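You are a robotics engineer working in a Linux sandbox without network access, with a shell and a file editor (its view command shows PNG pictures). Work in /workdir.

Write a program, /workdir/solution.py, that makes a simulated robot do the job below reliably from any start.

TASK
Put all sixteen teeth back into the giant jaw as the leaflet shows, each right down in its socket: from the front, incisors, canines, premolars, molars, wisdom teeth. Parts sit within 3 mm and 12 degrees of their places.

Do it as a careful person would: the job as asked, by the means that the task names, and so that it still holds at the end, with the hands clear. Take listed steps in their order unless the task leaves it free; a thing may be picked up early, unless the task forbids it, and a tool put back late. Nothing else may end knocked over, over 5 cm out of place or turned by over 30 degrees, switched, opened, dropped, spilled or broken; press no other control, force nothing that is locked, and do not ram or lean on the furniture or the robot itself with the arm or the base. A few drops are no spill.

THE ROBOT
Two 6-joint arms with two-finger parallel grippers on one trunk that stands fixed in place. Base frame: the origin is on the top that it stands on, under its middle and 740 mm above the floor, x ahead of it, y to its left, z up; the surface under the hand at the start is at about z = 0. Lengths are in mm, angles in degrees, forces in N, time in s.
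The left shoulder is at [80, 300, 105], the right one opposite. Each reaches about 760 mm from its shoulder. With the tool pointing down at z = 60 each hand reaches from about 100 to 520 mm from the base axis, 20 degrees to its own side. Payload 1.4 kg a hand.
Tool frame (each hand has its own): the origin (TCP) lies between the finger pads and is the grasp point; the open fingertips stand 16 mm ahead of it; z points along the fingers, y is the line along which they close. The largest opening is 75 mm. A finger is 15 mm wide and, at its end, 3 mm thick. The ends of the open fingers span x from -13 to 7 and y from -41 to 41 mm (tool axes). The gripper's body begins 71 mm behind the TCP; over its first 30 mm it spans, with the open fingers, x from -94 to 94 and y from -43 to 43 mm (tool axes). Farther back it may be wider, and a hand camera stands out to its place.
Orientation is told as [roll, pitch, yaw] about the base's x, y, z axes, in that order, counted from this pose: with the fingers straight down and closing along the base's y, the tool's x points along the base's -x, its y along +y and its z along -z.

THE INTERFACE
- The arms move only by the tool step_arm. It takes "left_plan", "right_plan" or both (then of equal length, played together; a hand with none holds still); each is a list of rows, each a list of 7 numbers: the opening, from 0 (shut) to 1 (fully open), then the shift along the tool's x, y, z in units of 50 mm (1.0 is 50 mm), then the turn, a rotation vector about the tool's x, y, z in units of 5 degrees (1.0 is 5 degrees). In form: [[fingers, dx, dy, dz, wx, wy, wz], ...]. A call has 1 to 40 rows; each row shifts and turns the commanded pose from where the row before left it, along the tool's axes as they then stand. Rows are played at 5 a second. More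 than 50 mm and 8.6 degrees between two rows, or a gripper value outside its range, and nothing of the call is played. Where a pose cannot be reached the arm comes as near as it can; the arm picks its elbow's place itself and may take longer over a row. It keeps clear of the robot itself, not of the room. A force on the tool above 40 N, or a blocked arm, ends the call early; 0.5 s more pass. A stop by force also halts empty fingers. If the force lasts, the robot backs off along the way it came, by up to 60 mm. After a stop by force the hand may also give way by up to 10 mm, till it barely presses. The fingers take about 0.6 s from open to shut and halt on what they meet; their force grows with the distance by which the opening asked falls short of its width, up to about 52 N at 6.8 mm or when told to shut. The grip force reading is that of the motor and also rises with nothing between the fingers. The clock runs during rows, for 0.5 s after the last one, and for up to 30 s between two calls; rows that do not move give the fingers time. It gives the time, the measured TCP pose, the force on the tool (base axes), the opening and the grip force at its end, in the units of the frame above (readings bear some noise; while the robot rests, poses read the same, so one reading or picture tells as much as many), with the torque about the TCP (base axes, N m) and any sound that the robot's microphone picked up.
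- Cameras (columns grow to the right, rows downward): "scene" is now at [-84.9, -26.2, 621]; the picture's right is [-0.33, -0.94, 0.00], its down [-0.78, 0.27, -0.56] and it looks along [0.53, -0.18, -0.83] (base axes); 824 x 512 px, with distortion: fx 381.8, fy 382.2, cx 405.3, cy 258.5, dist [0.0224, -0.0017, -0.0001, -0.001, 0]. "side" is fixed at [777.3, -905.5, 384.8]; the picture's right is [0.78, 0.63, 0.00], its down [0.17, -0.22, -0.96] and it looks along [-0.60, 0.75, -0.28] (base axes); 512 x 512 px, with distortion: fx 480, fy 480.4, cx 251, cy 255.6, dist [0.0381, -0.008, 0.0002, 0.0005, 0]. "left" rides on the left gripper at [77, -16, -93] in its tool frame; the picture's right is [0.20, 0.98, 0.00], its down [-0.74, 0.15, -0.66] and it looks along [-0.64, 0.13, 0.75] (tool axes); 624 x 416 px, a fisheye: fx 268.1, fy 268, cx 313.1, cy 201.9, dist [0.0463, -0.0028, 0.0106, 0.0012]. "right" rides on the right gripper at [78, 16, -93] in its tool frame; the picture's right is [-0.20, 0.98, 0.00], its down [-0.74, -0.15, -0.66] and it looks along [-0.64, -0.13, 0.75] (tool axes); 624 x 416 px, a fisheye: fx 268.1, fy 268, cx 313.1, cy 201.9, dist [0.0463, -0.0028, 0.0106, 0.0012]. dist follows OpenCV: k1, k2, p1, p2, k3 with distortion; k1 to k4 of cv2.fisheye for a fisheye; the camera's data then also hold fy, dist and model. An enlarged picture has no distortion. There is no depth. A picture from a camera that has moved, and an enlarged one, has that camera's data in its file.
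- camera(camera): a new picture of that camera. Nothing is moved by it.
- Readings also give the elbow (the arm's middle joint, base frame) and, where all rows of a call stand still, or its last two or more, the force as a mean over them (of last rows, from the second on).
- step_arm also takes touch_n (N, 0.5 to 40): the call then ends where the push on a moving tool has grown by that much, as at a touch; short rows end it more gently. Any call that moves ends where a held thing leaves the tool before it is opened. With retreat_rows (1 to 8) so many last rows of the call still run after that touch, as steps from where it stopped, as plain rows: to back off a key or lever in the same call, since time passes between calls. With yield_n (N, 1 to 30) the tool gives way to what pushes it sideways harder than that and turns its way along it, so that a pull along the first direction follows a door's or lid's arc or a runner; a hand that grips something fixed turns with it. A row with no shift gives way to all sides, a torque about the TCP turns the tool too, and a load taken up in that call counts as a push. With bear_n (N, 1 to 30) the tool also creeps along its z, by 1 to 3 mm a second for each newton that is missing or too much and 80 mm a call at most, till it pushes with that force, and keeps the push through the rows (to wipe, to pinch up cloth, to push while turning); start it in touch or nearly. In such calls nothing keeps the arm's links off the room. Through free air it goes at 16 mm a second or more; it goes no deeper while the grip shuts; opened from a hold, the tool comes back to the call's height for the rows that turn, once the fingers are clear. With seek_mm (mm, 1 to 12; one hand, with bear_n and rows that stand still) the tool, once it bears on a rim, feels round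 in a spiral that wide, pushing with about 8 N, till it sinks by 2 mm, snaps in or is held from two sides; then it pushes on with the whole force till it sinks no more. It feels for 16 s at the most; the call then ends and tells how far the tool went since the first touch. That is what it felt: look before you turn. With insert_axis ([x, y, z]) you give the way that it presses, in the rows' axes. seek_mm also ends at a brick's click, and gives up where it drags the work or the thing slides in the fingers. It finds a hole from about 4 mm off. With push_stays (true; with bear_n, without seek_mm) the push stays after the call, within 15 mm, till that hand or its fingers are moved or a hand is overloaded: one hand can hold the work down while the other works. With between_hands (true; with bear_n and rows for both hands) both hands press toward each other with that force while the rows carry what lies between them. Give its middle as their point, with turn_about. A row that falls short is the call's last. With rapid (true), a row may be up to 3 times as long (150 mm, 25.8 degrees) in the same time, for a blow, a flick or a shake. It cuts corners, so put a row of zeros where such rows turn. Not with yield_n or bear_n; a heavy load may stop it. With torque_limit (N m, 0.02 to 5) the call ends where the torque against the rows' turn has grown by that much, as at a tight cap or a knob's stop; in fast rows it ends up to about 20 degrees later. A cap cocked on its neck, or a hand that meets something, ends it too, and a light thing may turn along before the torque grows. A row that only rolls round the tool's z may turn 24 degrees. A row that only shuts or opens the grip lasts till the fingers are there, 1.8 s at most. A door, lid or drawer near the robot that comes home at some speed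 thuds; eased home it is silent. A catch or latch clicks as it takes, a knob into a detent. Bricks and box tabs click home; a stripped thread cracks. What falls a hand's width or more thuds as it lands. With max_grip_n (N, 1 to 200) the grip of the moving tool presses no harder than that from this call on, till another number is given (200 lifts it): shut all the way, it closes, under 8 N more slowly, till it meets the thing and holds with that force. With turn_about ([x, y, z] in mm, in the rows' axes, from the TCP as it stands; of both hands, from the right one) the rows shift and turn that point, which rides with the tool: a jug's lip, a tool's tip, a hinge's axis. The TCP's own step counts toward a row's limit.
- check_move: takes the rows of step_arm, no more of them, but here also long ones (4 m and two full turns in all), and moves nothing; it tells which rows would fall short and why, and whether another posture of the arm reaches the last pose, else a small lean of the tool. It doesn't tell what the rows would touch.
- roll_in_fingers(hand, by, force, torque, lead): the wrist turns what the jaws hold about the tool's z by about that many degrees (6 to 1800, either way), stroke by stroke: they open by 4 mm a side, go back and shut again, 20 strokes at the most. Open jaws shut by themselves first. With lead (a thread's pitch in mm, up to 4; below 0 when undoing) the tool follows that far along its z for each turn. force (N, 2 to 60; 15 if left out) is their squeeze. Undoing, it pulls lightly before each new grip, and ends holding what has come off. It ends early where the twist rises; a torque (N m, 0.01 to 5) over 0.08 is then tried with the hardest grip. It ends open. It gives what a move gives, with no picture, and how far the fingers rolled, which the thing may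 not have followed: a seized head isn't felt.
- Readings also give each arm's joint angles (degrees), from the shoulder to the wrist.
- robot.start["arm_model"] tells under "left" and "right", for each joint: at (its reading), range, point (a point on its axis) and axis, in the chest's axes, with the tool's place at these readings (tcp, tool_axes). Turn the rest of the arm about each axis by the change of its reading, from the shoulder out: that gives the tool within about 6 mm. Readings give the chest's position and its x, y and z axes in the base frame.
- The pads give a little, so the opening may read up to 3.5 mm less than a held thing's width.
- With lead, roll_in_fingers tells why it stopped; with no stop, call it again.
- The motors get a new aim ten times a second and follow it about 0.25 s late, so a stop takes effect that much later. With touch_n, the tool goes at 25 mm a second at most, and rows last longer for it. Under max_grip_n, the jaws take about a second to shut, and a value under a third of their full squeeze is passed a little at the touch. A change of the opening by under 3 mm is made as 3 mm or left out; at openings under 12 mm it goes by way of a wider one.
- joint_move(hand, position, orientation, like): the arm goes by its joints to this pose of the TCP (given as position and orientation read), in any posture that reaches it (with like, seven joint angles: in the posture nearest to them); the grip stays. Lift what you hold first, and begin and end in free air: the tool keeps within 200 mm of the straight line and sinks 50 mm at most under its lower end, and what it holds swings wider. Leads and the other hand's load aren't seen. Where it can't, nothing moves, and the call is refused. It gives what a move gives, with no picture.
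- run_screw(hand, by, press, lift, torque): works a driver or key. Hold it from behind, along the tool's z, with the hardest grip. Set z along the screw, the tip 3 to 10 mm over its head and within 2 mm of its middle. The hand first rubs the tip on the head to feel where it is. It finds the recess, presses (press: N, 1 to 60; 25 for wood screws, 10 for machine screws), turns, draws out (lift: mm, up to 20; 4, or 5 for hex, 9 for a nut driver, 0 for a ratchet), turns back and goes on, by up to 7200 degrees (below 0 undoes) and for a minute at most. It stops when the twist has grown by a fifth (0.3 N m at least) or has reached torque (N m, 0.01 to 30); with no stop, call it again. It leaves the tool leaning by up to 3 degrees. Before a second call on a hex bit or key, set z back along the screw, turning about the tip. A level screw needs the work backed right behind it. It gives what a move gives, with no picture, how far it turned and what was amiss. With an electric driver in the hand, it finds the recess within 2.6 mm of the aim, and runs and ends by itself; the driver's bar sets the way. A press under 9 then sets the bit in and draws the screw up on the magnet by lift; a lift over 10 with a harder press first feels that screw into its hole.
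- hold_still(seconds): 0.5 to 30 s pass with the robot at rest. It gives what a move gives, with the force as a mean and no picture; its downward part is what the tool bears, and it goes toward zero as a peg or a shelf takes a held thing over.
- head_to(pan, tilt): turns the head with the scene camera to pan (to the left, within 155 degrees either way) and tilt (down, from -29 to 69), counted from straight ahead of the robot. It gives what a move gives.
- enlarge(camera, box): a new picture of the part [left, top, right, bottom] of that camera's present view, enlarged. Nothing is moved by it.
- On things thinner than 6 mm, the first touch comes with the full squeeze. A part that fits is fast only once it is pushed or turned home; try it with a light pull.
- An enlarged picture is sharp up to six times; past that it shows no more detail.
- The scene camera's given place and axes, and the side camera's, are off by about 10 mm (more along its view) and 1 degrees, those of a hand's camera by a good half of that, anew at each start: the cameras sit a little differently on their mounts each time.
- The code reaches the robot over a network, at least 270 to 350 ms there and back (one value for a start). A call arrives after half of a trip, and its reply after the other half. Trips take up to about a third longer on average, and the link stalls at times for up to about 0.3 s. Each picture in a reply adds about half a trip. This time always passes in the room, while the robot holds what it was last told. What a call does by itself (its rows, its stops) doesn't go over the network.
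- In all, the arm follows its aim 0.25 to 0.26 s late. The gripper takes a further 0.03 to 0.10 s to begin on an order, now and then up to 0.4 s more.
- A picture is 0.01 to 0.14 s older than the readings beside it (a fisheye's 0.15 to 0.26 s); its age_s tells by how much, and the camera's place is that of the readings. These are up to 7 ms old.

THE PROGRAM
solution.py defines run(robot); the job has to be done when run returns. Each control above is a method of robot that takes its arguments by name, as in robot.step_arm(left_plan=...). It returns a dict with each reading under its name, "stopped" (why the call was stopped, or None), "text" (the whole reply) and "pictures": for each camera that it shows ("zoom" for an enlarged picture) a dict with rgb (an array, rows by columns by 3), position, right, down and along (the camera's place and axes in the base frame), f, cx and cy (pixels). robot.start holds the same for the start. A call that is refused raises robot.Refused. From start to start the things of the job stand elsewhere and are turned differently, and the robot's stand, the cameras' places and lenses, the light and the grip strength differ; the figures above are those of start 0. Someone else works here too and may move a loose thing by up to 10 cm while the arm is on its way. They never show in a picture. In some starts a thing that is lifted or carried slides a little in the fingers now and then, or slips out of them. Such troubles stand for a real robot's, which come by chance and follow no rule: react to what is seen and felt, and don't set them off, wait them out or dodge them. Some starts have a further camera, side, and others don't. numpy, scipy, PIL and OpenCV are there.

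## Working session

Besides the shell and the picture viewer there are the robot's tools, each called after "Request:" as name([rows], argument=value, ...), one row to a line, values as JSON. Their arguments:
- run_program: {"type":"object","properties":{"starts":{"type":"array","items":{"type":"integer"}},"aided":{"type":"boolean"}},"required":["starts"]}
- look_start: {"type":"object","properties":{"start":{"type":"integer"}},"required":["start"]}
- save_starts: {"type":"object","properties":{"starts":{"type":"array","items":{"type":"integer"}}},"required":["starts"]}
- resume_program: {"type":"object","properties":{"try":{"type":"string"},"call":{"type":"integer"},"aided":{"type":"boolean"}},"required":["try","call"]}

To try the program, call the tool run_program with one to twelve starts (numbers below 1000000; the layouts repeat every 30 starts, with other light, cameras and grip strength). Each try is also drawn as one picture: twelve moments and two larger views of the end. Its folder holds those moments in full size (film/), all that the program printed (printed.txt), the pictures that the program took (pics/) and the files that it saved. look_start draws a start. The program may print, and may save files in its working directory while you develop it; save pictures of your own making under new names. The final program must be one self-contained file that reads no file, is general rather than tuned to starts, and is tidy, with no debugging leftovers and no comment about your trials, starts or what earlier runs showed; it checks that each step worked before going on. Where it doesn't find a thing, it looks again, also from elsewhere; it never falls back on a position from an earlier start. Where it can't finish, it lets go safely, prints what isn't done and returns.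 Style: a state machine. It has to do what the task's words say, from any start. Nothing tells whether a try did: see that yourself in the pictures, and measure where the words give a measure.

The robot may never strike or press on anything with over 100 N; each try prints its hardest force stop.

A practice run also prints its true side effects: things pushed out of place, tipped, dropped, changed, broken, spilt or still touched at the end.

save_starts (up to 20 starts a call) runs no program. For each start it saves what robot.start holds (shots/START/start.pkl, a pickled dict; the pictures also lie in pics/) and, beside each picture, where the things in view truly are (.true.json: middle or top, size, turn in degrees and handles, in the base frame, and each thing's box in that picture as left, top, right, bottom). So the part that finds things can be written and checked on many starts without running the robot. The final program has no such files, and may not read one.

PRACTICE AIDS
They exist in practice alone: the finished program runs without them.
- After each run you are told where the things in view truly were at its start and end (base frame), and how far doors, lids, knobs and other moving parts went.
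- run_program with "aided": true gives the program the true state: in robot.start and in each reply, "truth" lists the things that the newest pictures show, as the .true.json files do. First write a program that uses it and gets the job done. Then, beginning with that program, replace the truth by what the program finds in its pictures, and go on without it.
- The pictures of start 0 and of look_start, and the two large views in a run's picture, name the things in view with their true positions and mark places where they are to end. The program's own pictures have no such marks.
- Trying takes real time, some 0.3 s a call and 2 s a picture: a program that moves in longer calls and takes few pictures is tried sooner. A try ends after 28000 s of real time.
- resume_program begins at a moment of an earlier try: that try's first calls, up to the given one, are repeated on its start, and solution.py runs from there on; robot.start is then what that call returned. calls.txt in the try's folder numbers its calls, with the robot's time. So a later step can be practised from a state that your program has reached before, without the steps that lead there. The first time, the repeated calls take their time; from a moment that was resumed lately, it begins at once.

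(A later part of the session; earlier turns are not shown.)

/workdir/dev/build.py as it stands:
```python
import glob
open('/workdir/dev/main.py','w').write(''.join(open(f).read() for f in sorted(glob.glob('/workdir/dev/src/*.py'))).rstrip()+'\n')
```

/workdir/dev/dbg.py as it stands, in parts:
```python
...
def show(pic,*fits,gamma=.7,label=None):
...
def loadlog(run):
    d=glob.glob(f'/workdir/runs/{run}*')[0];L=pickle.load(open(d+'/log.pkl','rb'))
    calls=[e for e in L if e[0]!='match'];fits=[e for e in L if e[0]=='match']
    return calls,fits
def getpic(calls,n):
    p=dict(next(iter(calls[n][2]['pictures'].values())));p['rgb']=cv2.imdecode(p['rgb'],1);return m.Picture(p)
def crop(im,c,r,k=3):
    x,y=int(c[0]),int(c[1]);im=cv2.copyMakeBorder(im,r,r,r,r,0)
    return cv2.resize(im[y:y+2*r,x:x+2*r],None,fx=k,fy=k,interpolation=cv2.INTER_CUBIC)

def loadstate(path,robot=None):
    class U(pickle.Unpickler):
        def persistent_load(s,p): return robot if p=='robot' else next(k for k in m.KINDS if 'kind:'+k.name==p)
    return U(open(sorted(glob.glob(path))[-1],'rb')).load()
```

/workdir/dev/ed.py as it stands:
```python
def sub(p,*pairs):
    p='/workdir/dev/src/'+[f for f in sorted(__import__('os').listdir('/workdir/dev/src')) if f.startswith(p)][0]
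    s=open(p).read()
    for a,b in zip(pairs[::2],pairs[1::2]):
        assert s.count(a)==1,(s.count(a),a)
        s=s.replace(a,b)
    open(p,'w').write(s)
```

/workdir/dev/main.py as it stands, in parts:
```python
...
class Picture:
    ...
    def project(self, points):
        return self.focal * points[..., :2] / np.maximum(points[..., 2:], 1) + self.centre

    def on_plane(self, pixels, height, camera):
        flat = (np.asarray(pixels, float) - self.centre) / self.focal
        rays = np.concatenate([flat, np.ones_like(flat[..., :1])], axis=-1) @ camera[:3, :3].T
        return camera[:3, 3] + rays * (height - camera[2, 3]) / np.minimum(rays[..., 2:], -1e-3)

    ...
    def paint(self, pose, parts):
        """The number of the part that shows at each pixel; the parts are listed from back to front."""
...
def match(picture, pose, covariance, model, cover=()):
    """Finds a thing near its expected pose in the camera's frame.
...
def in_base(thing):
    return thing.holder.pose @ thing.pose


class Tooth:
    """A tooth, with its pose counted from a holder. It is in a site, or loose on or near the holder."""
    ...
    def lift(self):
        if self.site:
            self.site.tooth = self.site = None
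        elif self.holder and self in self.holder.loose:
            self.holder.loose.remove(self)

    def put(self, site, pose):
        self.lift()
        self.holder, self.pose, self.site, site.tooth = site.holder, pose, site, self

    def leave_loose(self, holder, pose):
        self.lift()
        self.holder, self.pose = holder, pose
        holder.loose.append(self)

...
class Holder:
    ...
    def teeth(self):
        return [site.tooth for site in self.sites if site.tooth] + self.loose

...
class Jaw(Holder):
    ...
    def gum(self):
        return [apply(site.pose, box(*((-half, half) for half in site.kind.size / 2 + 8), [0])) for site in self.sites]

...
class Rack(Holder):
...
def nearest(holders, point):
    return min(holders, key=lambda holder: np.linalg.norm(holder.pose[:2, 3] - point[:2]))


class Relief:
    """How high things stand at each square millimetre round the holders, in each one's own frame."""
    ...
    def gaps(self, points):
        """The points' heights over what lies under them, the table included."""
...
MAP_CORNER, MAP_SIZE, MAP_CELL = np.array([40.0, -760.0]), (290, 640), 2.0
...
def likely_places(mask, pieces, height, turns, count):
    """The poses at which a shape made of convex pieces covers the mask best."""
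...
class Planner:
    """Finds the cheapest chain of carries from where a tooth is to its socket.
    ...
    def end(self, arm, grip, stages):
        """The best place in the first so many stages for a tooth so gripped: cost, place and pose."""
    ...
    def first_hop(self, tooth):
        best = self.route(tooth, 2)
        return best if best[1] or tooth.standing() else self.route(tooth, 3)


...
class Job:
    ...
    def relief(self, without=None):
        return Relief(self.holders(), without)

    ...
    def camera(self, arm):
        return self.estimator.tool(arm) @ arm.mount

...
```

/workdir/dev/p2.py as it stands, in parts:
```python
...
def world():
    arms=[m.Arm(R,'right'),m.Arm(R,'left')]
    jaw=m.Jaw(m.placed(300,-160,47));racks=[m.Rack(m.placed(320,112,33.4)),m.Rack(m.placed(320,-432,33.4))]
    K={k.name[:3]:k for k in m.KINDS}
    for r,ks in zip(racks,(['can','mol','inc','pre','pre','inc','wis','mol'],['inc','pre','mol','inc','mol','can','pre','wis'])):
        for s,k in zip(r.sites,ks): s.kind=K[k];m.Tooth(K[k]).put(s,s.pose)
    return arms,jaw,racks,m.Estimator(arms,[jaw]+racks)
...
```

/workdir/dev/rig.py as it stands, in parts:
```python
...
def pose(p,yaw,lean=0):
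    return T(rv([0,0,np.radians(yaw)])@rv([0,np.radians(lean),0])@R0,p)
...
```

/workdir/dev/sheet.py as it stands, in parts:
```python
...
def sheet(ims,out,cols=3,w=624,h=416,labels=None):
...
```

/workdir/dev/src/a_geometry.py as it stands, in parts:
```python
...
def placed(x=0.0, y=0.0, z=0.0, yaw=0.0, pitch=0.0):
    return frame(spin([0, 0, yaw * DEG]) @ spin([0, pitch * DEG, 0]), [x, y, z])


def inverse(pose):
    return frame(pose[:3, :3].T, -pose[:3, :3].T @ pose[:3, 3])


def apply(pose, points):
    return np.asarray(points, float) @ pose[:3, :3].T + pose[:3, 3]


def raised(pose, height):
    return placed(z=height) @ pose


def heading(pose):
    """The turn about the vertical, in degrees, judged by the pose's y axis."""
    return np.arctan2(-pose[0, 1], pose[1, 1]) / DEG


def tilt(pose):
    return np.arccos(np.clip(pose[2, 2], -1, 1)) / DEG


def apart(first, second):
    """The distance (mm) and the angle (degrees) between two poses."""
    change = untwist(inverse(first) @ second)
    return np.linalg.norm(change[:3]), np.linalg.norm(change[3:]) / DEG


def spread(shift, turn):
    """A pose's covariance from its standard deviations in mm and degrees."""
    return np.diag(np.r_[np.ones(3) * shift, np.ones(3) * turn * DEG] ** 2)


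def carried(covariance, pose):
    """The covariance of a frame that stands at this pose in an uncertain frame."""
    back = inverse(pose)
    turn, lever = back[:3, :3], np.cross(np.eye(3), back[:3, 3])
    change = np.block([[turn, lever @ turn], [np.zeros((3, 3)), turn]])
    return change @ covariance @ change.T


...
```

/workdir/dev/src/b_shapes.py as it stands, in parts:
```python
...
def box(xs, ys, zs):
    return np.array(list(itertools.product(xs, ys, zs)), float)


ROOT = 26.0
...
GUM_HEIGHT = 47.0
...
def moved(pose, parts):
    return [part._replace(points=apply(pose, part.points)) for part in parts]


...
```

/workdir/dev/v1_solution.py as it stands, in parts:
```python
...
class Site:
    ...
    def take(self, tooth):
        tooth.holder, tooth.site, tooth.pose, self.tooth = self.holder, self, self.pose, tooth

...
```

```bash
cd /workdir/dev; cat > p4.py <<'E'
from p2 import *
rng=np.random.default_rng(int(sys.argv[1]));ok=0;N=int(sys.argv[2])
def lying(kind,x,y,yaw,roll,rel):
    pitch=95 if kind is m.INCISOR else 81
    p=m.placed(x,y,100,yaw,pitch)@m.placed(yaw=roll);g=rel.gaps(m.apply(p,kind.points))
    p=m.raised(p,-g.min());g=g-g.min();n=len(kind.crown)
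    return p if g[:n].min()<3 and g[n:].min()<9 else None
for trial in range(N):
    W=arms,jaw,racks,est=world();k=rng.integers(16)
    for socket in jaw.sites[:k+1]:
        t=min([t for r in racks for t in r.teeth() if t.kind is socket.kind],key=lambda t:m.apart(m.in_base(t),m.in_base(socket))[0]);t.put(socket,socket.pose)
    t.lift();rel=m.Relief([jaw]+racks);p=None
    while p is None:
        x,y=rng.uniform(170,380),rng.uniform(-450,130);yaw=rng.uniform(-180,180);roll=rng.choice([0,90]);p=lying(t.kind,x,y,yaw,roll,rel)
        if np.hypot(x-80,y+300)<100:p=None
    h=m.nearest([jaw]+racks,p[:3,3]);t.leave_loose(h,m.inverse(h.pose)@p);t0=time.time();out=[]
    for hop in range(5):
        c,h=m.Planner(est,arms,t,socket).first_hop(t)
        if not h:out.append('FAIL');break
        tool=m.in_base(t)@h.grip;end=h.site.holder.pose@h.seat
        out.append(f"{h.arm.name[0]} c{c:.1f} a{180-m.tilt(h.grip):.0f} pick{180-m.tilt(tool):.0f} put{180-m.tilt(end@h.grip):.0f}/{m.tilt(end):.0f} {'root ' if m.apply(h.grip,[0,0,10.5])[2]<0 else ''}->{'bed' if isinstance(h.site,m.Bed) else 'socket' if h.site is socket else 'hole'}")
        if isinstance(h.site,m.Bed):
            e=m.in_base(h.site);p=lying(t.kind,*e[:2,3],m.heading(e),roll,rel);t.leave_loose(h.site.holder,m.inverse(h.site.holder.pose)@p)
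        else:t.put(h.site,h.site.pose)
        if h.site is socket:ok+=1;break
    print(t.kind.name[:3],f'({x:.0f},{y:.0f}) yaw {yaw:.0f} roll {roll}',' | '.join(o for o in out if ' a10 ' not in o),f'{time.time()-t0:.0f}s',flush=True)
print(ok,'of',N)
E
(timeout 550 python p4.py 1 18 > /tmp/a.txt &  timeout 550 python p4.py 2 18 > /tmp/b.txt; wait); cat /tmp/a.txt /tmp/b.txt
```

```text
pre (235,-204) yaw 118 roll 0 r c2.5 a53 pick28 put53/0 ->socket 0s
pre (285,-434) yaw 91 roll 90 r c2.4 a53 pick28 put53/0 ->hole 0s
pre (198,-216) yaw -107 roll 0 r c4.7 a51 pick30 put42/9 ->hole 1s
pre (328,-287) yaw -5 roll 0 FAIL 1s
inc (372,-30) yaw 15 roll 90 FAIL 1s
wis (204,113) yaw 6 roll 0 r c3.3 a81 pick0 put1/82 ->bed | r c2.3 a46 pick35 put37/9 ->socket 4s
can (301,0) yaw 41 roll 0 l c3.0 a81 pick0 put1/82 ->bed | r c1.7 a46 pick35 put46/0 ->socket 2s
mol (183,-78) yaw 127 roll 0 r c2.5 a46 pick35 put37/9 ->socket 0s
pre (225,37) yaw 3 roll 90 r c3.3 a96 pick15 put14/82 ->bed | r c2.7 a53 pick28 put53/0 ->hole 4s
pre (328,-364) yaw 115 roll 0 FAIL 1s
mol (187,46) yaw 130 roll 0 r c3.1 a66 pick15 put48/18 ->socket 1s
mol (269,-291) yaw -177 roll 90 r c5.7 a66 pick15 put48/18 ->hole 1s
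mol (321,35) yaw -79 roll 90 r c3.1 a51 pick30 put51/0 ->hole 1s
pre (304,17) yaw 167 roll 0 r c1.7 a53 pick28 put53/0 ->socket 0s
wis (271,69) yaw -28 roll 0 r c3.3 a46 pick38 put46/0 ->socket 1s
pre (175,-59) yaw 151 roll 90 r c2.4 a53 pick28 put53/0 ->hole 1s
wis (356,-67) yaw -92 roll 90 r c3.3 a46 pick35 put46/0 ->hole | r c1.1 a15 pick15 put15/0 ->socket 2s
mol (214,32) yaw -157 roll 90 r c5.7 a51 pick33 put51/0 ->hole 1s
15 of 18
mol (303,111) yaw 66 roll 0 l c3.0 a53 pick31 put53/0 ->socket 1s
pre (209,-249) yaw 4 roll 0 FAIL 1s
mol (269,-48) yaw -141 roll 0 l c5.4 a96 pick15 put14/82 root ->bed | r c1.4 a53 pick28 put53/0 ->socket 2s
inc (212,63) yaw 65 roll 0 l c2.8 a95 pick0 put13/82 ->bed | r c3.3 a67 pick28 put49/18 ->socket 1s
mol (305,-214) yaw 6 roll 90 r c3.5 a81 pick0 put1/82 ->bed | r c2.7 a53 pick28 put53/0 ->hole 4s
pre (351,-196) yaw 141 roll 0 r c3.0 a66 pick15 put48/18 ->socket 1s
pre (344,-161) yaw 69 roll 90 r c5.7 a66 pick15 put48/18 ->hole 2s
can (280,-325) yaw -144 roll 90 r c2.4 a53 pick28 put53/0 ->hole 1s
inc (317,-185) yaw 143 roll 0 r c3.2 a67 pick28 put49/18 ->socket 0s
mol (251,115) yaw 33 roll 0 l c2.8 a46 pick38 put46/0 ->socket 1s
mol (256,-336) yaw -118 roll 0 r c2.3 a46 pick35 put37/9 ->socket 0s
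inc (300,-158) yaw 157 roll 90 r c2.6 a95 pick0 put13/82 ->bed | r c3.4 a60 pick35 put51/9 ->hole 3s
mol (291,-92) yaw 2 roll 90 r c3.7 a81 pick0 put1/82 ->bed | r c2.7 a53 pick28 put53/0 ->hole 2s
wis (218,-50) yaw 20 roll 0 l c5.4 a51 pick30 put42/9 ->hole | r c1.9 a25 pick25 put25/0 ->socket 2s
inc (232,88) yaw 102 roll 0 r c4.0 a95 pick0 put13/82 ->bed | r c3.3 a67 pick28 put49/18 ->socket 1s
inc (232,-444) yaw 118 roll 90 FAIL 1s
inc (182,119) yaw -19 roll 0 r c2.7 a95 pick0 put13/82 ->bed | r c3.3 a67 pick28 put49/18 ->socket 1s
can (180,-224) yaw -48 roll 90 r c4.5 a81 pick0 put1/82 root ->bed | r c2.6 a53 pick28 put53/0 ->hole 2s
16 of 18
```

```bash
cd /workdir/dev; cat > e3.py <<'E'
from ed import sub
sub('b','((66, -98), (77, -90), (88, -84), (96, -93), (104, -102))','((62, -94), (75, -86), (88, -78), (100, -89), (110, -101))')
sub('d','''        return [(slant / 12, self.pose''','''        return [(slant / 12 + 3 * isinstance(self.holder, Jaw), self.pose''')
sub('f','''    gum = [apply(site.pose, box((-20, 20), (-17, 17), [0])) for site in Jaw(np.eye(4)).sites]
    return likely_places((red > 1.35 * green) & (red > 1.2 * blue) & (blue > 0.8 * green), gum, GUM_HEIGHT,
                         range(-180, 180, 6), 3)''','''    return likely_places((red > 1.35 * green) & (red > 1.2 * blue) & (blue > 0.8 * green), Jaw(np.eye(4)).gum(), GUM_HEIGHT,
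                         range(-180, 180, 6), 3)''',
'''def fit_holder(picture, holder, shift, turn):
    """Corrects a holder's pose from a picture of the head camera, keeping its known height."""
    found = match(picture, inverse(picture.pose) @ holder.pose, spread(shift, np.array([1.2, 1.2, turn])), holder.parts)
    pose = picture.pose @ found.pose
    middle = picture.on_plane(picture.project(found.pose[:3, 3]), holder.pose[2, 3], picture.pose)
    holder.pose = holder.surveyed = placed(*middle, heading(pose))
    return found
''','''def fit_holder(picture, holder, guess, shift=8, turn=4):
    """Finds a holder in a picture of the head camera: the match, and the pose at its known height."""
    found = match(picture, inverse(picture.pose) @ guess, spread(shift, np.array([1.2, 1.2, turn])), holder.parts)
    middle = picture.on_plane(picture.project(found.pose[:3, 3]), holder.HEIGHT, picture.pose)
    return found, placed(*middle, heading(picture.pose @ found.pose))
''','''def survey_rack(picture, rack):
    """Finds out which kind of tooth stands in each hole; tells whether this is a rack at all."""
    found = fit_holder(picture, rack, 8, 4)
    if found.support < 0.4:
        return False
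''','''def survey_jaw(picture, guess):
    found, pose = fit_holder(picture, Jaw(guess), guess)
    return Jaw(pose) if found.support > 0.5 else None


def survey_rack(picture, guess):
    """The rack near this pose, with the kind of tooth in each hole, if there is one."""
    rack = Rack(guess)
    found, pose = fit_holder(picture, rack, guess)
    if found.support < 0.4:
        return None
''','''                site.take(Tooth(site.kind, rack, site.pose))
        found = fit_holder(picture, rack, 6, 1.5)
    return len(rack.teeth()) > 1
''','''                Tooth(site.kind).put(site, site.pose)
        found, pose = fit_holder(picture, rack, pose, 6, 1.5)
    rack.pose = rack.surveyed = pose
    return rack if len(rack.teeth()) > 1 else None


def root_patches(picture, camera, relief, cover=()):
    """The root-coloured patches of a picture, the largest first: each one's place in the base frame and its mask."""
    pale = np.ptp(picture.rgb, axis=2) < 0.3 * picture.light
    red, green, blue = cv2.split(picture.rgb / np.median(picture.rgb[pale], axis=0))
    tan = (np.minimum(red, green) - blue > 0.22 * green + 0.02) & (red > green) & (red < 1.5 * green)
    tan &= picture.paint(np.eye(4), cover)[0] < 0
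    count, labels, sizes, middles = cv2.connectedComponentsWithStats(
        cv2.morphologyEx(tan.astype(np.uint8), cv2.MORPH_OPEN, np.ones((3, 3))))
    patches, heights = [], np.arange(90, 0, -1.0)
    for number in sorted(range(1, count), key=lambda number: -sizes[number, cv2.CC_STAT_AREA]):
        ray = np.array([picture.on_plane(middles[number], height, camera) for height in heights])
        gaps = relief.gaps(ray)
        spot = ray[np.argmax(gaps < 8)]
        area = sizes[number, cv2.CC_STAT_AREA] * (np.linalg.norm(spot - camera[:3, 3]) / picture.focal) ** 2
        if gaps[0] > 8 and 30 < area < 1200 and np.all((WORK_AREA[0] < spot[:2]) & (spot[:2] < WORK_AREA[1])):
            patches.append((spot, labels == number))
    return patches


def fit_loose(picture, camera, tooth, spot, patch, cover=()):
    """Finds the pose of a tooth, in the camera's frame, from the patch that its root makes; and how well it fits."""
    def fit(view, shift, turn):
        middle = placed(z=-5)
        found = match(picture, view, carried(spread(shift, turn), inverse(middle)), tooth.parts, cover)
        parts = tooth.parts(found.pose)
        labels = picture.paint(np.eye(4), moved(found.pose, parts) + list(cover))[0]
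        root = labels == [part.look for part in parts].index('root')
        overlap = 2 * (root & patch).sum() / (root.sum() + patch.sum())
        return found.support * overlap * min(1.0, found.seen.sum() / 25), found.pose

    attitudes = [(yaw, 80, roll) for yaw in range(0, 360, 45) for roll in (0, 90)]
    attitudes += [(yaw, 30, yaw // 4) for yaw in range(0, 360, 60)] + [(yaw, 180, 0) for yaw in (0, 60, 120)]
    fits = [fit(inverse(camera) @ placed(*spot, yaw, slant) @ placed(z=ROOT / 2, yaw=roll), 4, 17) for yaw, slant, roll in attitudes]
    for rolls in ((0, 45, 90, 135), (0,)):
        fits.sort(key=lambda pair: -pair[0])
        fits = fits[:1] + [fit(view @ placed(yaw=roll), 2, np.array([6, 6, 15])) for _, view in fits[:2] for roll in rolls]
    return max(fits, key=lambda pair: pair[0])
''','''MAP_CORNER, MAP_SIZE''','''WORK_AREA = np.array([[60, -680], [520, 420]])
MAP_CORNER, MAP_SIZE''')
E
python e3.py; python build.py; cat > f1.py <<'E'
from p2 import *
K={k.name[:5]:k for k in m.KINDS};ims=[];t0=time.time()
for run in sys.argv[1:]:
    C,F=loadlog(run);job=loadstate(f'/workdir/runs/{run}/state/*choose*');hs=[job.jaw]+job.racks
    for h in hs:
        h.pose=h.surveyed
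        for s in h.sites:s.tooth=None
    rel=m.Relief(hs);n=[i for i,c in enumerate(C) if c[0]=='camera'][-1]
    truth=max([C[j][2].get('truth') or [] for j in range(n-2,n+4)],key=len);off=np.array([300,-160,47])-job.jaw.surveyed[:3,3]
    loose=[t for t in truth if t['tilt']>10];got=set()
    for j in (1,2,3):
        pic=getpic(C,n+j);fits=[]
        for spot,patch in m.root_patches(pic,pic.pose,rel):
            t=min(loose,key=lambda t:np.linalg.norm(spot+off-t['centre']));d=np.linalg.norm(spot+off-t['centre'])
            if d>35: print('  false patch',spot.round(),patch.sum());continue
            if id(t) in got:continue
            got.add(id(t));tooth=m.Tooth(K[t['name'][:5]]);q,v=m.fit_loose(pic,pic.pose,tooth,spot,patch)
            p=pic.pose@v;c=m.apply(p,[0,0,(tooth.kind.height-26)/2])+off
            print(t['name'][:5],t['centre'],'q %.2f'%q,'err',(c-t['centre']).round(),'tilt',t['tilt'],round(m.tilt(p)));fits.append((v,tooth.parts(v),[]))
            im=show(pic,fits[-1]);ims.append(crop(im,pic.project(v[:3,3]),65,2))
    print(run,'missed',[t['centre'] for t in loose if id(t) not in got],round(time.time()-t0))
sheet(ims,'/workdir/v/a.jpg',8,230,230)
E
python f1.py 015_start0 015_start1 015_start3 015_start4 015_start6
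```

```text
Traceback (most recent call last):
  File "/workdir/dev/f1.py", line 4, in <module>
    C,F=loadlog(run);job=loadstate(f'/workdir/runs/{run}/state/*choose*');hs=[job.jaw]+job.racks
                         ~~~~~~~~~^^^^^^^^^^^^^^^^^^^^^^^^^^^^^^^^^^^^^^^
  File "/workdir/dev/dbg.py", line 34, in loadstate
    return U(open(sorted(glob.glob(path))[-1],'rb')).load()
           ~~~~~~~~~~~~~~~~~~~~~~~~~~~~~~~~~~~~~~~~~~~~~~^^
TypeError: Hop.__new__() missing 2 required positional arguments: 'site' and 'seat'
```

View /workdir/v/a.jpg

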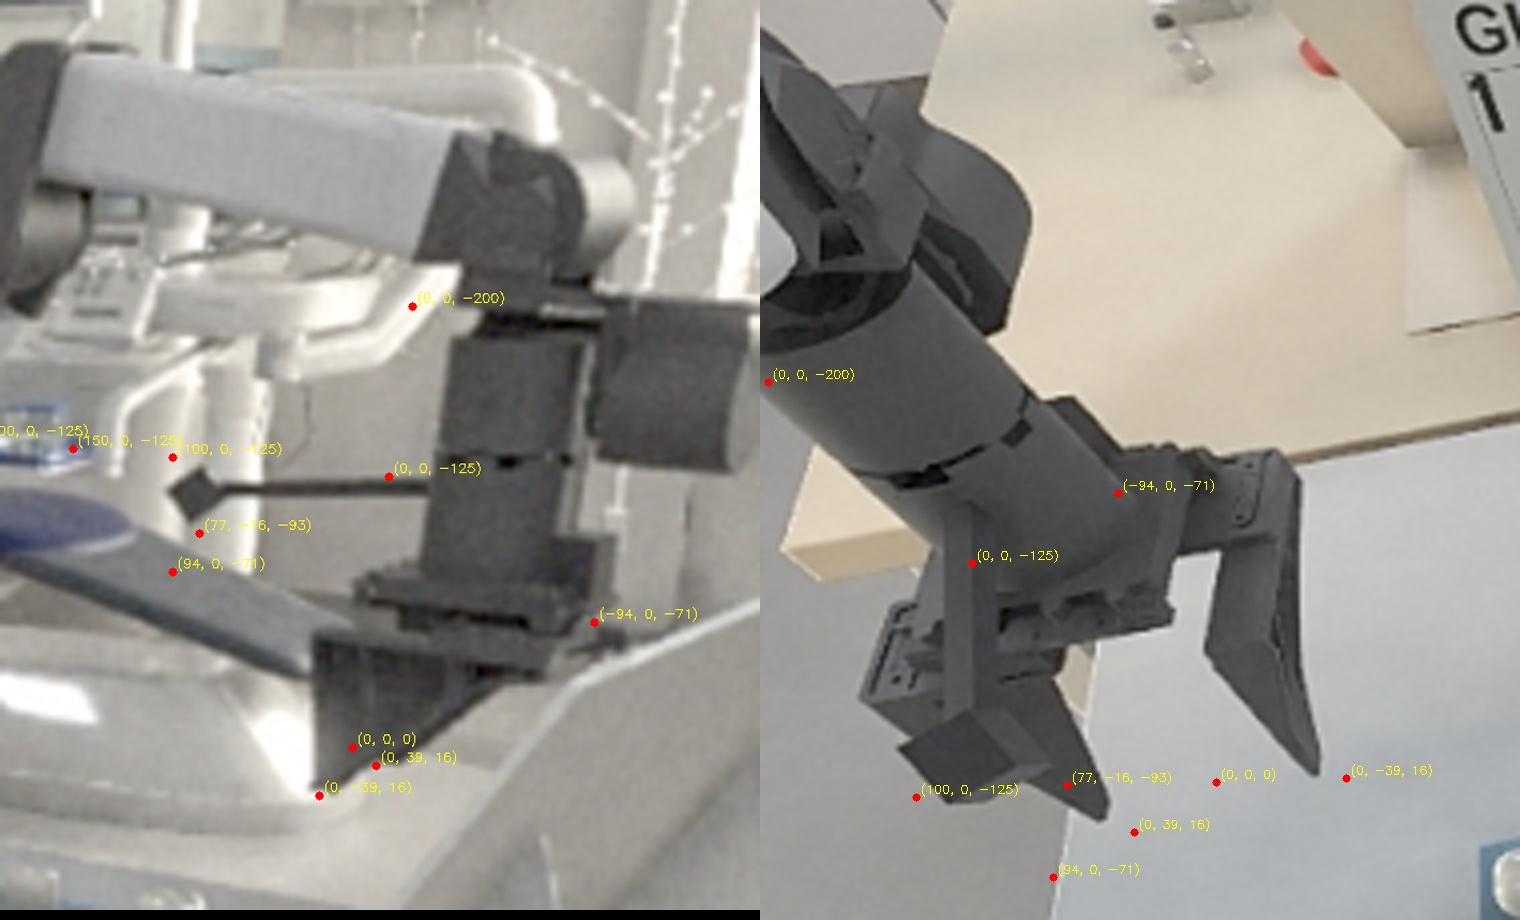

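```bash
cd /workdir/dev; ls; wc -l src/*; cat src/h_job.py
```

```text
X1.pkl
X2.pkl
X3.pkl
__pycache__
ba.py
ba1.py
ba2.py
ba3.py
build.py
cams.pkl
d1.py
d2.py
d3.py
dbg.py
devsol.py
e1.py
e2.py
e3.py
ed.py
f1.pkl
f1.py
f2.py
fing.py
geo.py
kin1.py
lg.py
m1.py
m2.py
m3.py
main.py
ov.py
p1.py
p2.py
p3.py
p4.py
r1.py
rep.sh
rig.py
s1.py
sheet.py
src
src_v1
t1.py
t2.py
t3.py
t4.py
v1_solution.py
wrap.py
x_drop.py
   94 src/a_geometry.py
  118 src/b_shapes.py
  221 src/c_vision.py
  186 src/d_things.py
  258 src/e_arm.py
  130 src/f_survey.py
  125 src/g_plan.py
  329 src/h_job.py
 1461 total
# ----------------------------------------------------------------------------------------- the job

WIDE_VIEW = (158, 5, 468, 315)
HELD_VIEW = (228, 75, 398, 245)
FINGER_VIEW = (183, 45, 443, 305)
PARKING = {'left': placed(150, 480, 150, 40) @ DOWNWARD, 'right': placed(170, -590, 150, -50) @ DOWNWARD}
GRIP_FORCE = 25
TOUCH = 14
HEADROOM = 12.0
MOST_TROUBLES = 30


class Trouble(Exception):
    """A step did not work out."""


class Job:
    """The state machine: each state is a method that does one step, checks it and names the next."""

    def __init__(self, robot):
        self.robot = robot
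        self.arms = [Arm(robot, 'right'), Arm(robot, 'left')]
        self.parked = set()
        self.jaw, self.racks, self.estimator = None, [], None
        self.tooth = self.hop = self.held = None
        self.troubles, self.given_up = 0, set()

    def run(self):
        state = self.survey
        while state:
            try:
                state = state()
            except Trouble as trouble:
                print('Trouble:', trouble)
                self.troubles += 1
                state = self.recover if self.estimator and self.troubles < MOST_TROUBLES else self.finish

    # Moving

    def holders(self):
        return [self.jaw, *self.racks]

    def relief(self, without=None):
        return Relief(self.holders(), without)

    def park(self, arm):
        if arm not in self.parked:
            spot = PARKING[arm.name]
            if arm.move(raised(arm.aim, max(spot[2, 3] - arm.pose[2, 3], 0)), spot) or not arm.aim_known:
                arm.jump(spot)
            if apart(arm.pose, spot)[0] < 40:
                self.parked.add(arm)

    def travel(self, arm, goal):
        """Takes the tool, with what it holds, over all teeth to a true pose."""
        for other in self.arms:
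            if other is not arm:
                self.park(other)
        self.parked.discard(arm)
        load = box([0], [0], [18]) if self.held is None else apply(self.held, self.tooth.kind.points)
        relief, hand = self.relief(self.tooth if self.held is not None else None), hand_points(arm.opening)
        start = self.estimator.tool(arm)
        for height in range(40, 200, 8):
            ends = [raised(pose, max(height - apply(pose, load)[:, 2].min(), 0)) for pose in (start, goal)]
            way = [ends[0]] + arm.chain.line(*ends, 15)
            if all(relief.gap(apply(pose, box((-12, 0, 12), (-12, 0, 12), [0])[:, None] + load[::7]).reshape(-1, 3)) > HEADROOM
                   and relief.gap(apply(pose, hand)) > 3 for pose in way):
                break
        up, over, down = (self.estimator.reading(arm, pose) for pose in (*ends, goal))
        stopped = arm.move(up, over, down) if arm.aim_known else arm.move(up, over) or 'aim unknown'
        if stopped and (self.held is None or self.grip_holds(arm)):
            stopped = arm.jump(arm.chain.within_reach(raised(over, 10))) or arm.move(down)
        if stopped:
            raise Trouble(f'the {arm.name} arm was stopped on its way: {stopped}')

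    def glide(self, arm, goal, **options):
        return arm.glide(self.estimator.reading(arm, goal), **options)

    def over_site(self, height):
        """The tool's pose at which the held tooth stands so high over its seat."""
        return raised(in_base(self.hop.site), height) @ inverse(self.held)

    def off_seat(self):
        """The held tooth's pose, counted from its seat."""
        return inverse(in_base(self.hop.site)) @ self.estimator.tool(self.hop.arm) @ self.held

    # Seeing and feeling

    def camera(self, arm):
        return self.estimator.tool(arm) @ arm.mount

    def hand_parts(self, arm):
        """The fingers and what they hold, in the camera's frame."""
        behind, before = arm.fingers()
        load = [] if self.held is None else moved(self.held, self.tooth.parts())
        return moved(inverse(arm.mount), behind + load + before)

    def locate(self, arm, picture, holder, without=None):
        """Corrects the arm's estimate by what the picture shows of a holder; tells whether it could."""
        for doubt in (0, 5):
            expected = view, covariance, _ = self.estimator.expect(arm, holder, doubt)
            found = match(picture, view, covariance, lambda view: holder.parts(view, without), self.hand_parts(arm))
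            change = untwist(inverse(view) @ found.pose)
            if found.support > 0.7 and change @ np.linalg.solve(covariance, change) < 20:
                break
        if found.support < 0.55 or found.found.sum() < 40:
            return False
        self.estimator.learn(arm, holder, expected, found)
        return True

    def teeth_before(self, camera, tooth, pose):
        """The other teeth's crowns that are nearer to a camera than this one, in the camera's frame."""
        reach = np.linalg.norm((pose - camera)[:2, 3])
        return [Part(apply(inverse(camera) @ in_base(other), other.kind.crown), None, 0)
                for holder in self.holders() for other in holder.teeth()
                if other is not tooth and np.linalg.norm((in_base(other) - camera)[:2, 3]) < reach]

    def see_standing(self, picture, camera, tooth, shift, turn, cover=()):
        """Renews the pose of a tooth in a site; tells whether it was there."""
        cover = self.teeth_before(camera, tooth, in_base(tooth)) + list(cover)
        found = fit_crown(picture, inverse(camera) @ in_base(tooth), tooth.kind, shift, turn, cover)
        if found.support < 0.45 or found.found.sum() < 10:
            return False
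        if found.support < 0.75 and picture.whiteness(found.pose, tooth.kind.crown, cover) < 0.75:
            return False
        tooth.pose = inverse(tooth.holder.pose) @ camera @ found.pose
        return True

    def see_held(self, arm, picture, fresh=False):
        """Renews the pose of the tooth in the fingers; tells whether it was there."""
        behind, before = arm.fingers()
        tool = inverse(arm.mount)
        pinch = placed(*apply(self.held, [0, 0, self.tooth.kind.waist]))
        cover = self.teeth_before(self.camera(arm), self.tooth, self.estimator.tool(arm) @ self.held) + moved(tool, before)
        best = None
        for shift, turn in ((0.3, 0.7), (1, 3), (3, 9), (6, 22))[fresh:]:
            play = spread(np.array([shift, 0.4, shift]), np.array([min(0.6 * turn, 4), turn, min(0.6 * turn, 4)]))
            found = match(picture, tool @ self.held, carried(play, inverse(pinch) @ self.held),
                          lambda view: moved(inverse(view) @ tool, covers(behind)) + self.tooth.parts(), cover)
            if not best or found.support > best.support + 0.08:
                best = found
            if best.support > 0.85:
                break
        if best.support < 0.55:
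            return False
        self.held = arm.mount @ best.pose
        return True

    def grip_holds(self, arm):
        return -6 < arm.width - grip_width(self.tooth.kind, inverse(self.held)) < 3

    # States

    def survey(self):
        """Finds the jaw, the racks and the teeth with the head camera."""
        for arm in self.arms:
            self.park(arm)
        pan, dip = self.robot.start['head pan, tilt']
        for head in ((pan, dip), (-15, 58), (10, 58), (-40, 58)):
            self.robot.head_to(pan=head[0], tilt=head[1])
            scene = Picture(self.robot.camera(camera='scene')['pictures']['scene'])

            def enlarged(holder):
                corners = apply(holder.pose, box((-120, 120), (-125, 125), [0]))
                return Picture(self.robot.enlarge(camera='scene', box=view_box(scene, corners))['pictures']['zoom'])

            for jaw in map(Jaw, jaw_places(scene)):
                if not self.jaw and fit_holder(enlarged(jaw), jaw, 8, 4).support > 0.5:
                    self.jaw = jaw
            for rack in map(Rack, rack_places(scene)):
                fresh = all(apart(rack.pose, other.pose)[0] > 130 for other in self.racks)
                if fresh and sum(len(other.teeth()) for other in self.racks) < 16 and survey_rack(enlarged(rack), rack):
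                    self.racks.append(rack)
            if self.jaw and sum(len(rack.teeth()) for rack in self.racks) >= 16:
                break
        if not self.jaw or not self.racks:
            raise Trouble('the jaw or the racks were not found')
        self.estimator = Estimator(self.arms, [self.jaw, *self.racks])
        return self.calibrate

    def calibrate(self):
        """Finds where each camera sits on its hand, then how far each arm's readings are off."""
        for arm in self.arms:
            arm.set_fingers(FULL_OPENING)
            picture = arm.look(FINGER_VIEW)
            told = inverse(arm.told_mount)
            found = match(picture, told, carried(spread(5.5, 0.4), told), lambda view: sum(arm.fingers(), []))
            if found.support < 0.5:
                raise Trouble(f'the {arm.name} fingers were not recognised')
            arm.mount = inverse(found.pose)
        for arm in self.arms[::-1]:
            for holder in [self.jaw, *self.racks]:
                bearing = arm.chain.bearing(holder.pose[:3, 3])
                if np.linalg.norm(holder.pose[:2, 3] - arm.chain.points[0, :2]) < 400:
                    for swing in (0, -50, 50):
                        self.travel(arm, placed(*holder.pose[:2, 3], 125, bearing + swing, -10) @ DOWNWARD)
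                        self.locate(arm, arm.look(WIDE_VIEW), holder)
        return self.choose

    def choose(self):
        """Takes the frontmost socket that lacks its tooth and finds a tooth and a way for it."""
        socket = next((site for site in self.jaw.sites if not site.done() and site not in self.given_up), None)
        if not socket:
            return self.finish
        teeth = [socket.tooth] if socket.tooth else [tooth for holder in self.holders() for tooth in holder.teeth()
                                                     if tooth.kind is socket.kind and not (tooth.site and tooth.site.done())]
        stops = [site for rack in self.racks for site in rack.sites if site.kind and not site.tooth and takes(site, socket.kind)]
        stops.sort(key=lambda site: apart(in_base(site), in_base(socket))[0])
        best, self.hop = np.inf, None
        for tooth in teeth:
            across = apply(inverse(self.jaw.pose), in_base(tooth)[:3, 3])[1] * socket.pose[1, 3] < 0
            cost, hop = Planner(self.estimator, self.arms, self.relief(tooth), tooth).route(socket, stops)
            if cost + 1.5 * across < best:
                best, self.tooth, self.hop = cost + 1.5 * across, tooth, hop
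        if self.hop:
            return self.approach
        self.given_up.add(socket)
        return self.choose

    def approach(self):
        """Brings the open fingers down round the crown."""
        arm, grip, _ = self.hop
        tooth = self.tooth
        arm.opening = grip_width(tooth.kind, grip) + SPARE_OPENING
        self.travel(arm, raised(in_base(tooth) @ grip, tooth.kind.height + 6))
        for height in (12, 0):
            picture = arm.look(WIDE_VIEW)
            if not self.locate(arm, picture, tooth.holder):
                raise Trouble('the rack was not recognised')
            if not self.see_standing(picture, self.camera(arm), tooth, np.array([1, 1, 0.5]), np.array([1, 1, 3]),
                                     self.hand_parts(arm)):
                raise Trouble(f'the {tooth.kind.name} was not in its place')
            foot = in_base(tooth)[:3, 3]
            goal = placed(*foot[:2], max(foot[2], in_base(tooth.site)[2, 3]), heading(in_base(tooth))) @ grip
            if self.glide(arm, raised(goal, height), touch_n=TOUCH, tries=0 if height else 3, reach=9 if not height else 12):
                self.glide(arm, raised(goal, height), touch_n=TOUCH, tries=1)
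        if apart(self.estimator.tool(arm), goal)[0] > 4:
            raise Trouble(f'the fingers did not get round the {tooth.kind.name}')
        return self.grasp

    def grasp(self):
        """Shuts the fingers and draws the root straight out."""
        arm, tooth = self.hop.arm, self.tooth
        arm.ease()
        arm.set_fingers(0, rows=7, max_grip_n=GRIP_FORCE)
        tool = self.estimator.tool(arm)
        self.held = inverse(tool) @ in_base(tooth)
        self.held[1, 3] -= apply(self.held, [0, 0, tooth.kind.waist])[1]
        if not self.grip_holds(arm):
            self.held = None
            raise Trouble(f'the {tooth.kind.name} was not gripped')
        tooth.site.tooth = tooth.site = None
        self.glide(arm, raised(tool, ROOT + 6), tries=0, reach=18)
        if not self.grip_holds(arm) or not self.see_held(arm, arm.look(HELD_VIEW), fresh=True):
            raise Trouble(f'the {tooth.kind.name} did not come along')
        return self.carry

    def carry(self):
        arm, _, site = self.hop
        tallest = max([0] + [tooth.kind.height for tooth in site.holder.teeth() if apart(tooth.pose, site.pose)[0] < 45])
        self.travel(arm, self.over_site(ROOT + tallest + HEADROOM))
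        if not self.grip_holds(arm):
            raise Trouble(f'the {self.tooth.kind.name} was lost on the way')
        return self.align

    def align(self):
        """Brings the root's tip just over the mouth of the site."""
        arm, _, site = self.hop
        for _ in range(6):
            picture = arm.look(WIDE_VIEW)
            if not self.grip_holds(arm) or not self.see_held(arm, picture):
                raise Trouble(f'the {self.tooth.kind.name} was not seen in the fingers')
            located, off = self.locate(arm, picture, site.holder), self.off_seat()
            if located and ROOT - 3 < off[2, 3] < ROOT + 8 and np.linalg.norm(off[:2, 3]) < 2 and tilt(off) < 2.5:
                return self.insert
            if np.linalg.norm(off[:2, 3]) > 3:
                self.glide(arm, self.over_site(max(off[2, 3], ROOT + 4)), tries=0)
            self.glide(arm, self.over_site(ROOT + 4), touch_n=TOUCH, tries=0, reach=16)
        raise Trouble(f'the {self.tooth.kind.name} could not be brought over its place')

    def insert(self):
        """Lowers the tooth to its seat and lets go."""
        arm, _, site = self.hop
        tooth = self.tooth
        for height, options in ((13, dict(tolerance=0.7)), (0.5, dict(tries=1))):
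            if self.glide(arm, self.over_site(height), touch_n=TOUCH, reach=6, **options):
                self.glide(arm, self.over_site(height), touch_n=TOUCH, reach=6, tries=0)
        arm.ease()
        if self.grip_holds(arm) and self.off_seat()[2, 3] > 14:
            raise Trouble(f'the {tooth.kind.name} did not go in')
        self.held = None
        arm.set_fingers(grip_width(tooth.kind, self.hop.grip) + RELEASE_OPENING, rows=4)
        site.take(tooth)
        self.glide(arm, raised(self.estimator.tool(arm), tooth.kind.height + 4), tries=0, reach=40)
        return self.check

    def check(self):
        """Sees whether the tooth sits right down."""
        arm, tooth = self.hop.arm, self.tooth
        picture = arm.look(WIDE_VIEW)
        self.locate(arm, picture, tooth.holder, without=tooth)
        if not self.see_standing(picture, self.camera(arm), tooth, np.array([0.7, 0.7, 4]), np.array([1.5, 1.5, 3]),
                                 self.hand_parts(arm)):
            raise Trouble(f'the {tooth.kind.name} was not seen in its place')
        return self.choose

    def recover(self):
        """Goes on with a tooth that is still in the fingers; otherwise clears the view."""
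        if self.hop:
            arm = self.hop.arm
            if self.held is not None and self.grip_holds(arm):
                self.glide(arm, raised(self.estimator.tool(arm), 30), tries=0, reach=16)
                return self.carry
            self.held = None
            arm.set_fingers(max(arm.width + RELEASE_OPENING, 30))
            self.glide(arm, raised(self.estimator.tool(arm), 35), tries=0, reach=40)
            self.park(arm)
        return self.choose

    def finish(self):
        for arm in self.arms:
            self.park(arm)
        missing = [site.kind.name for site in self.jaw.sites if not site.done()] if self.jaw else ['all teeth']
        print('Not done: ' + ', '.join(missing) if missing else 'All sixteen teeth sit in the jaw.')
        return None


def run(robot):
    Job(robot).run()
```

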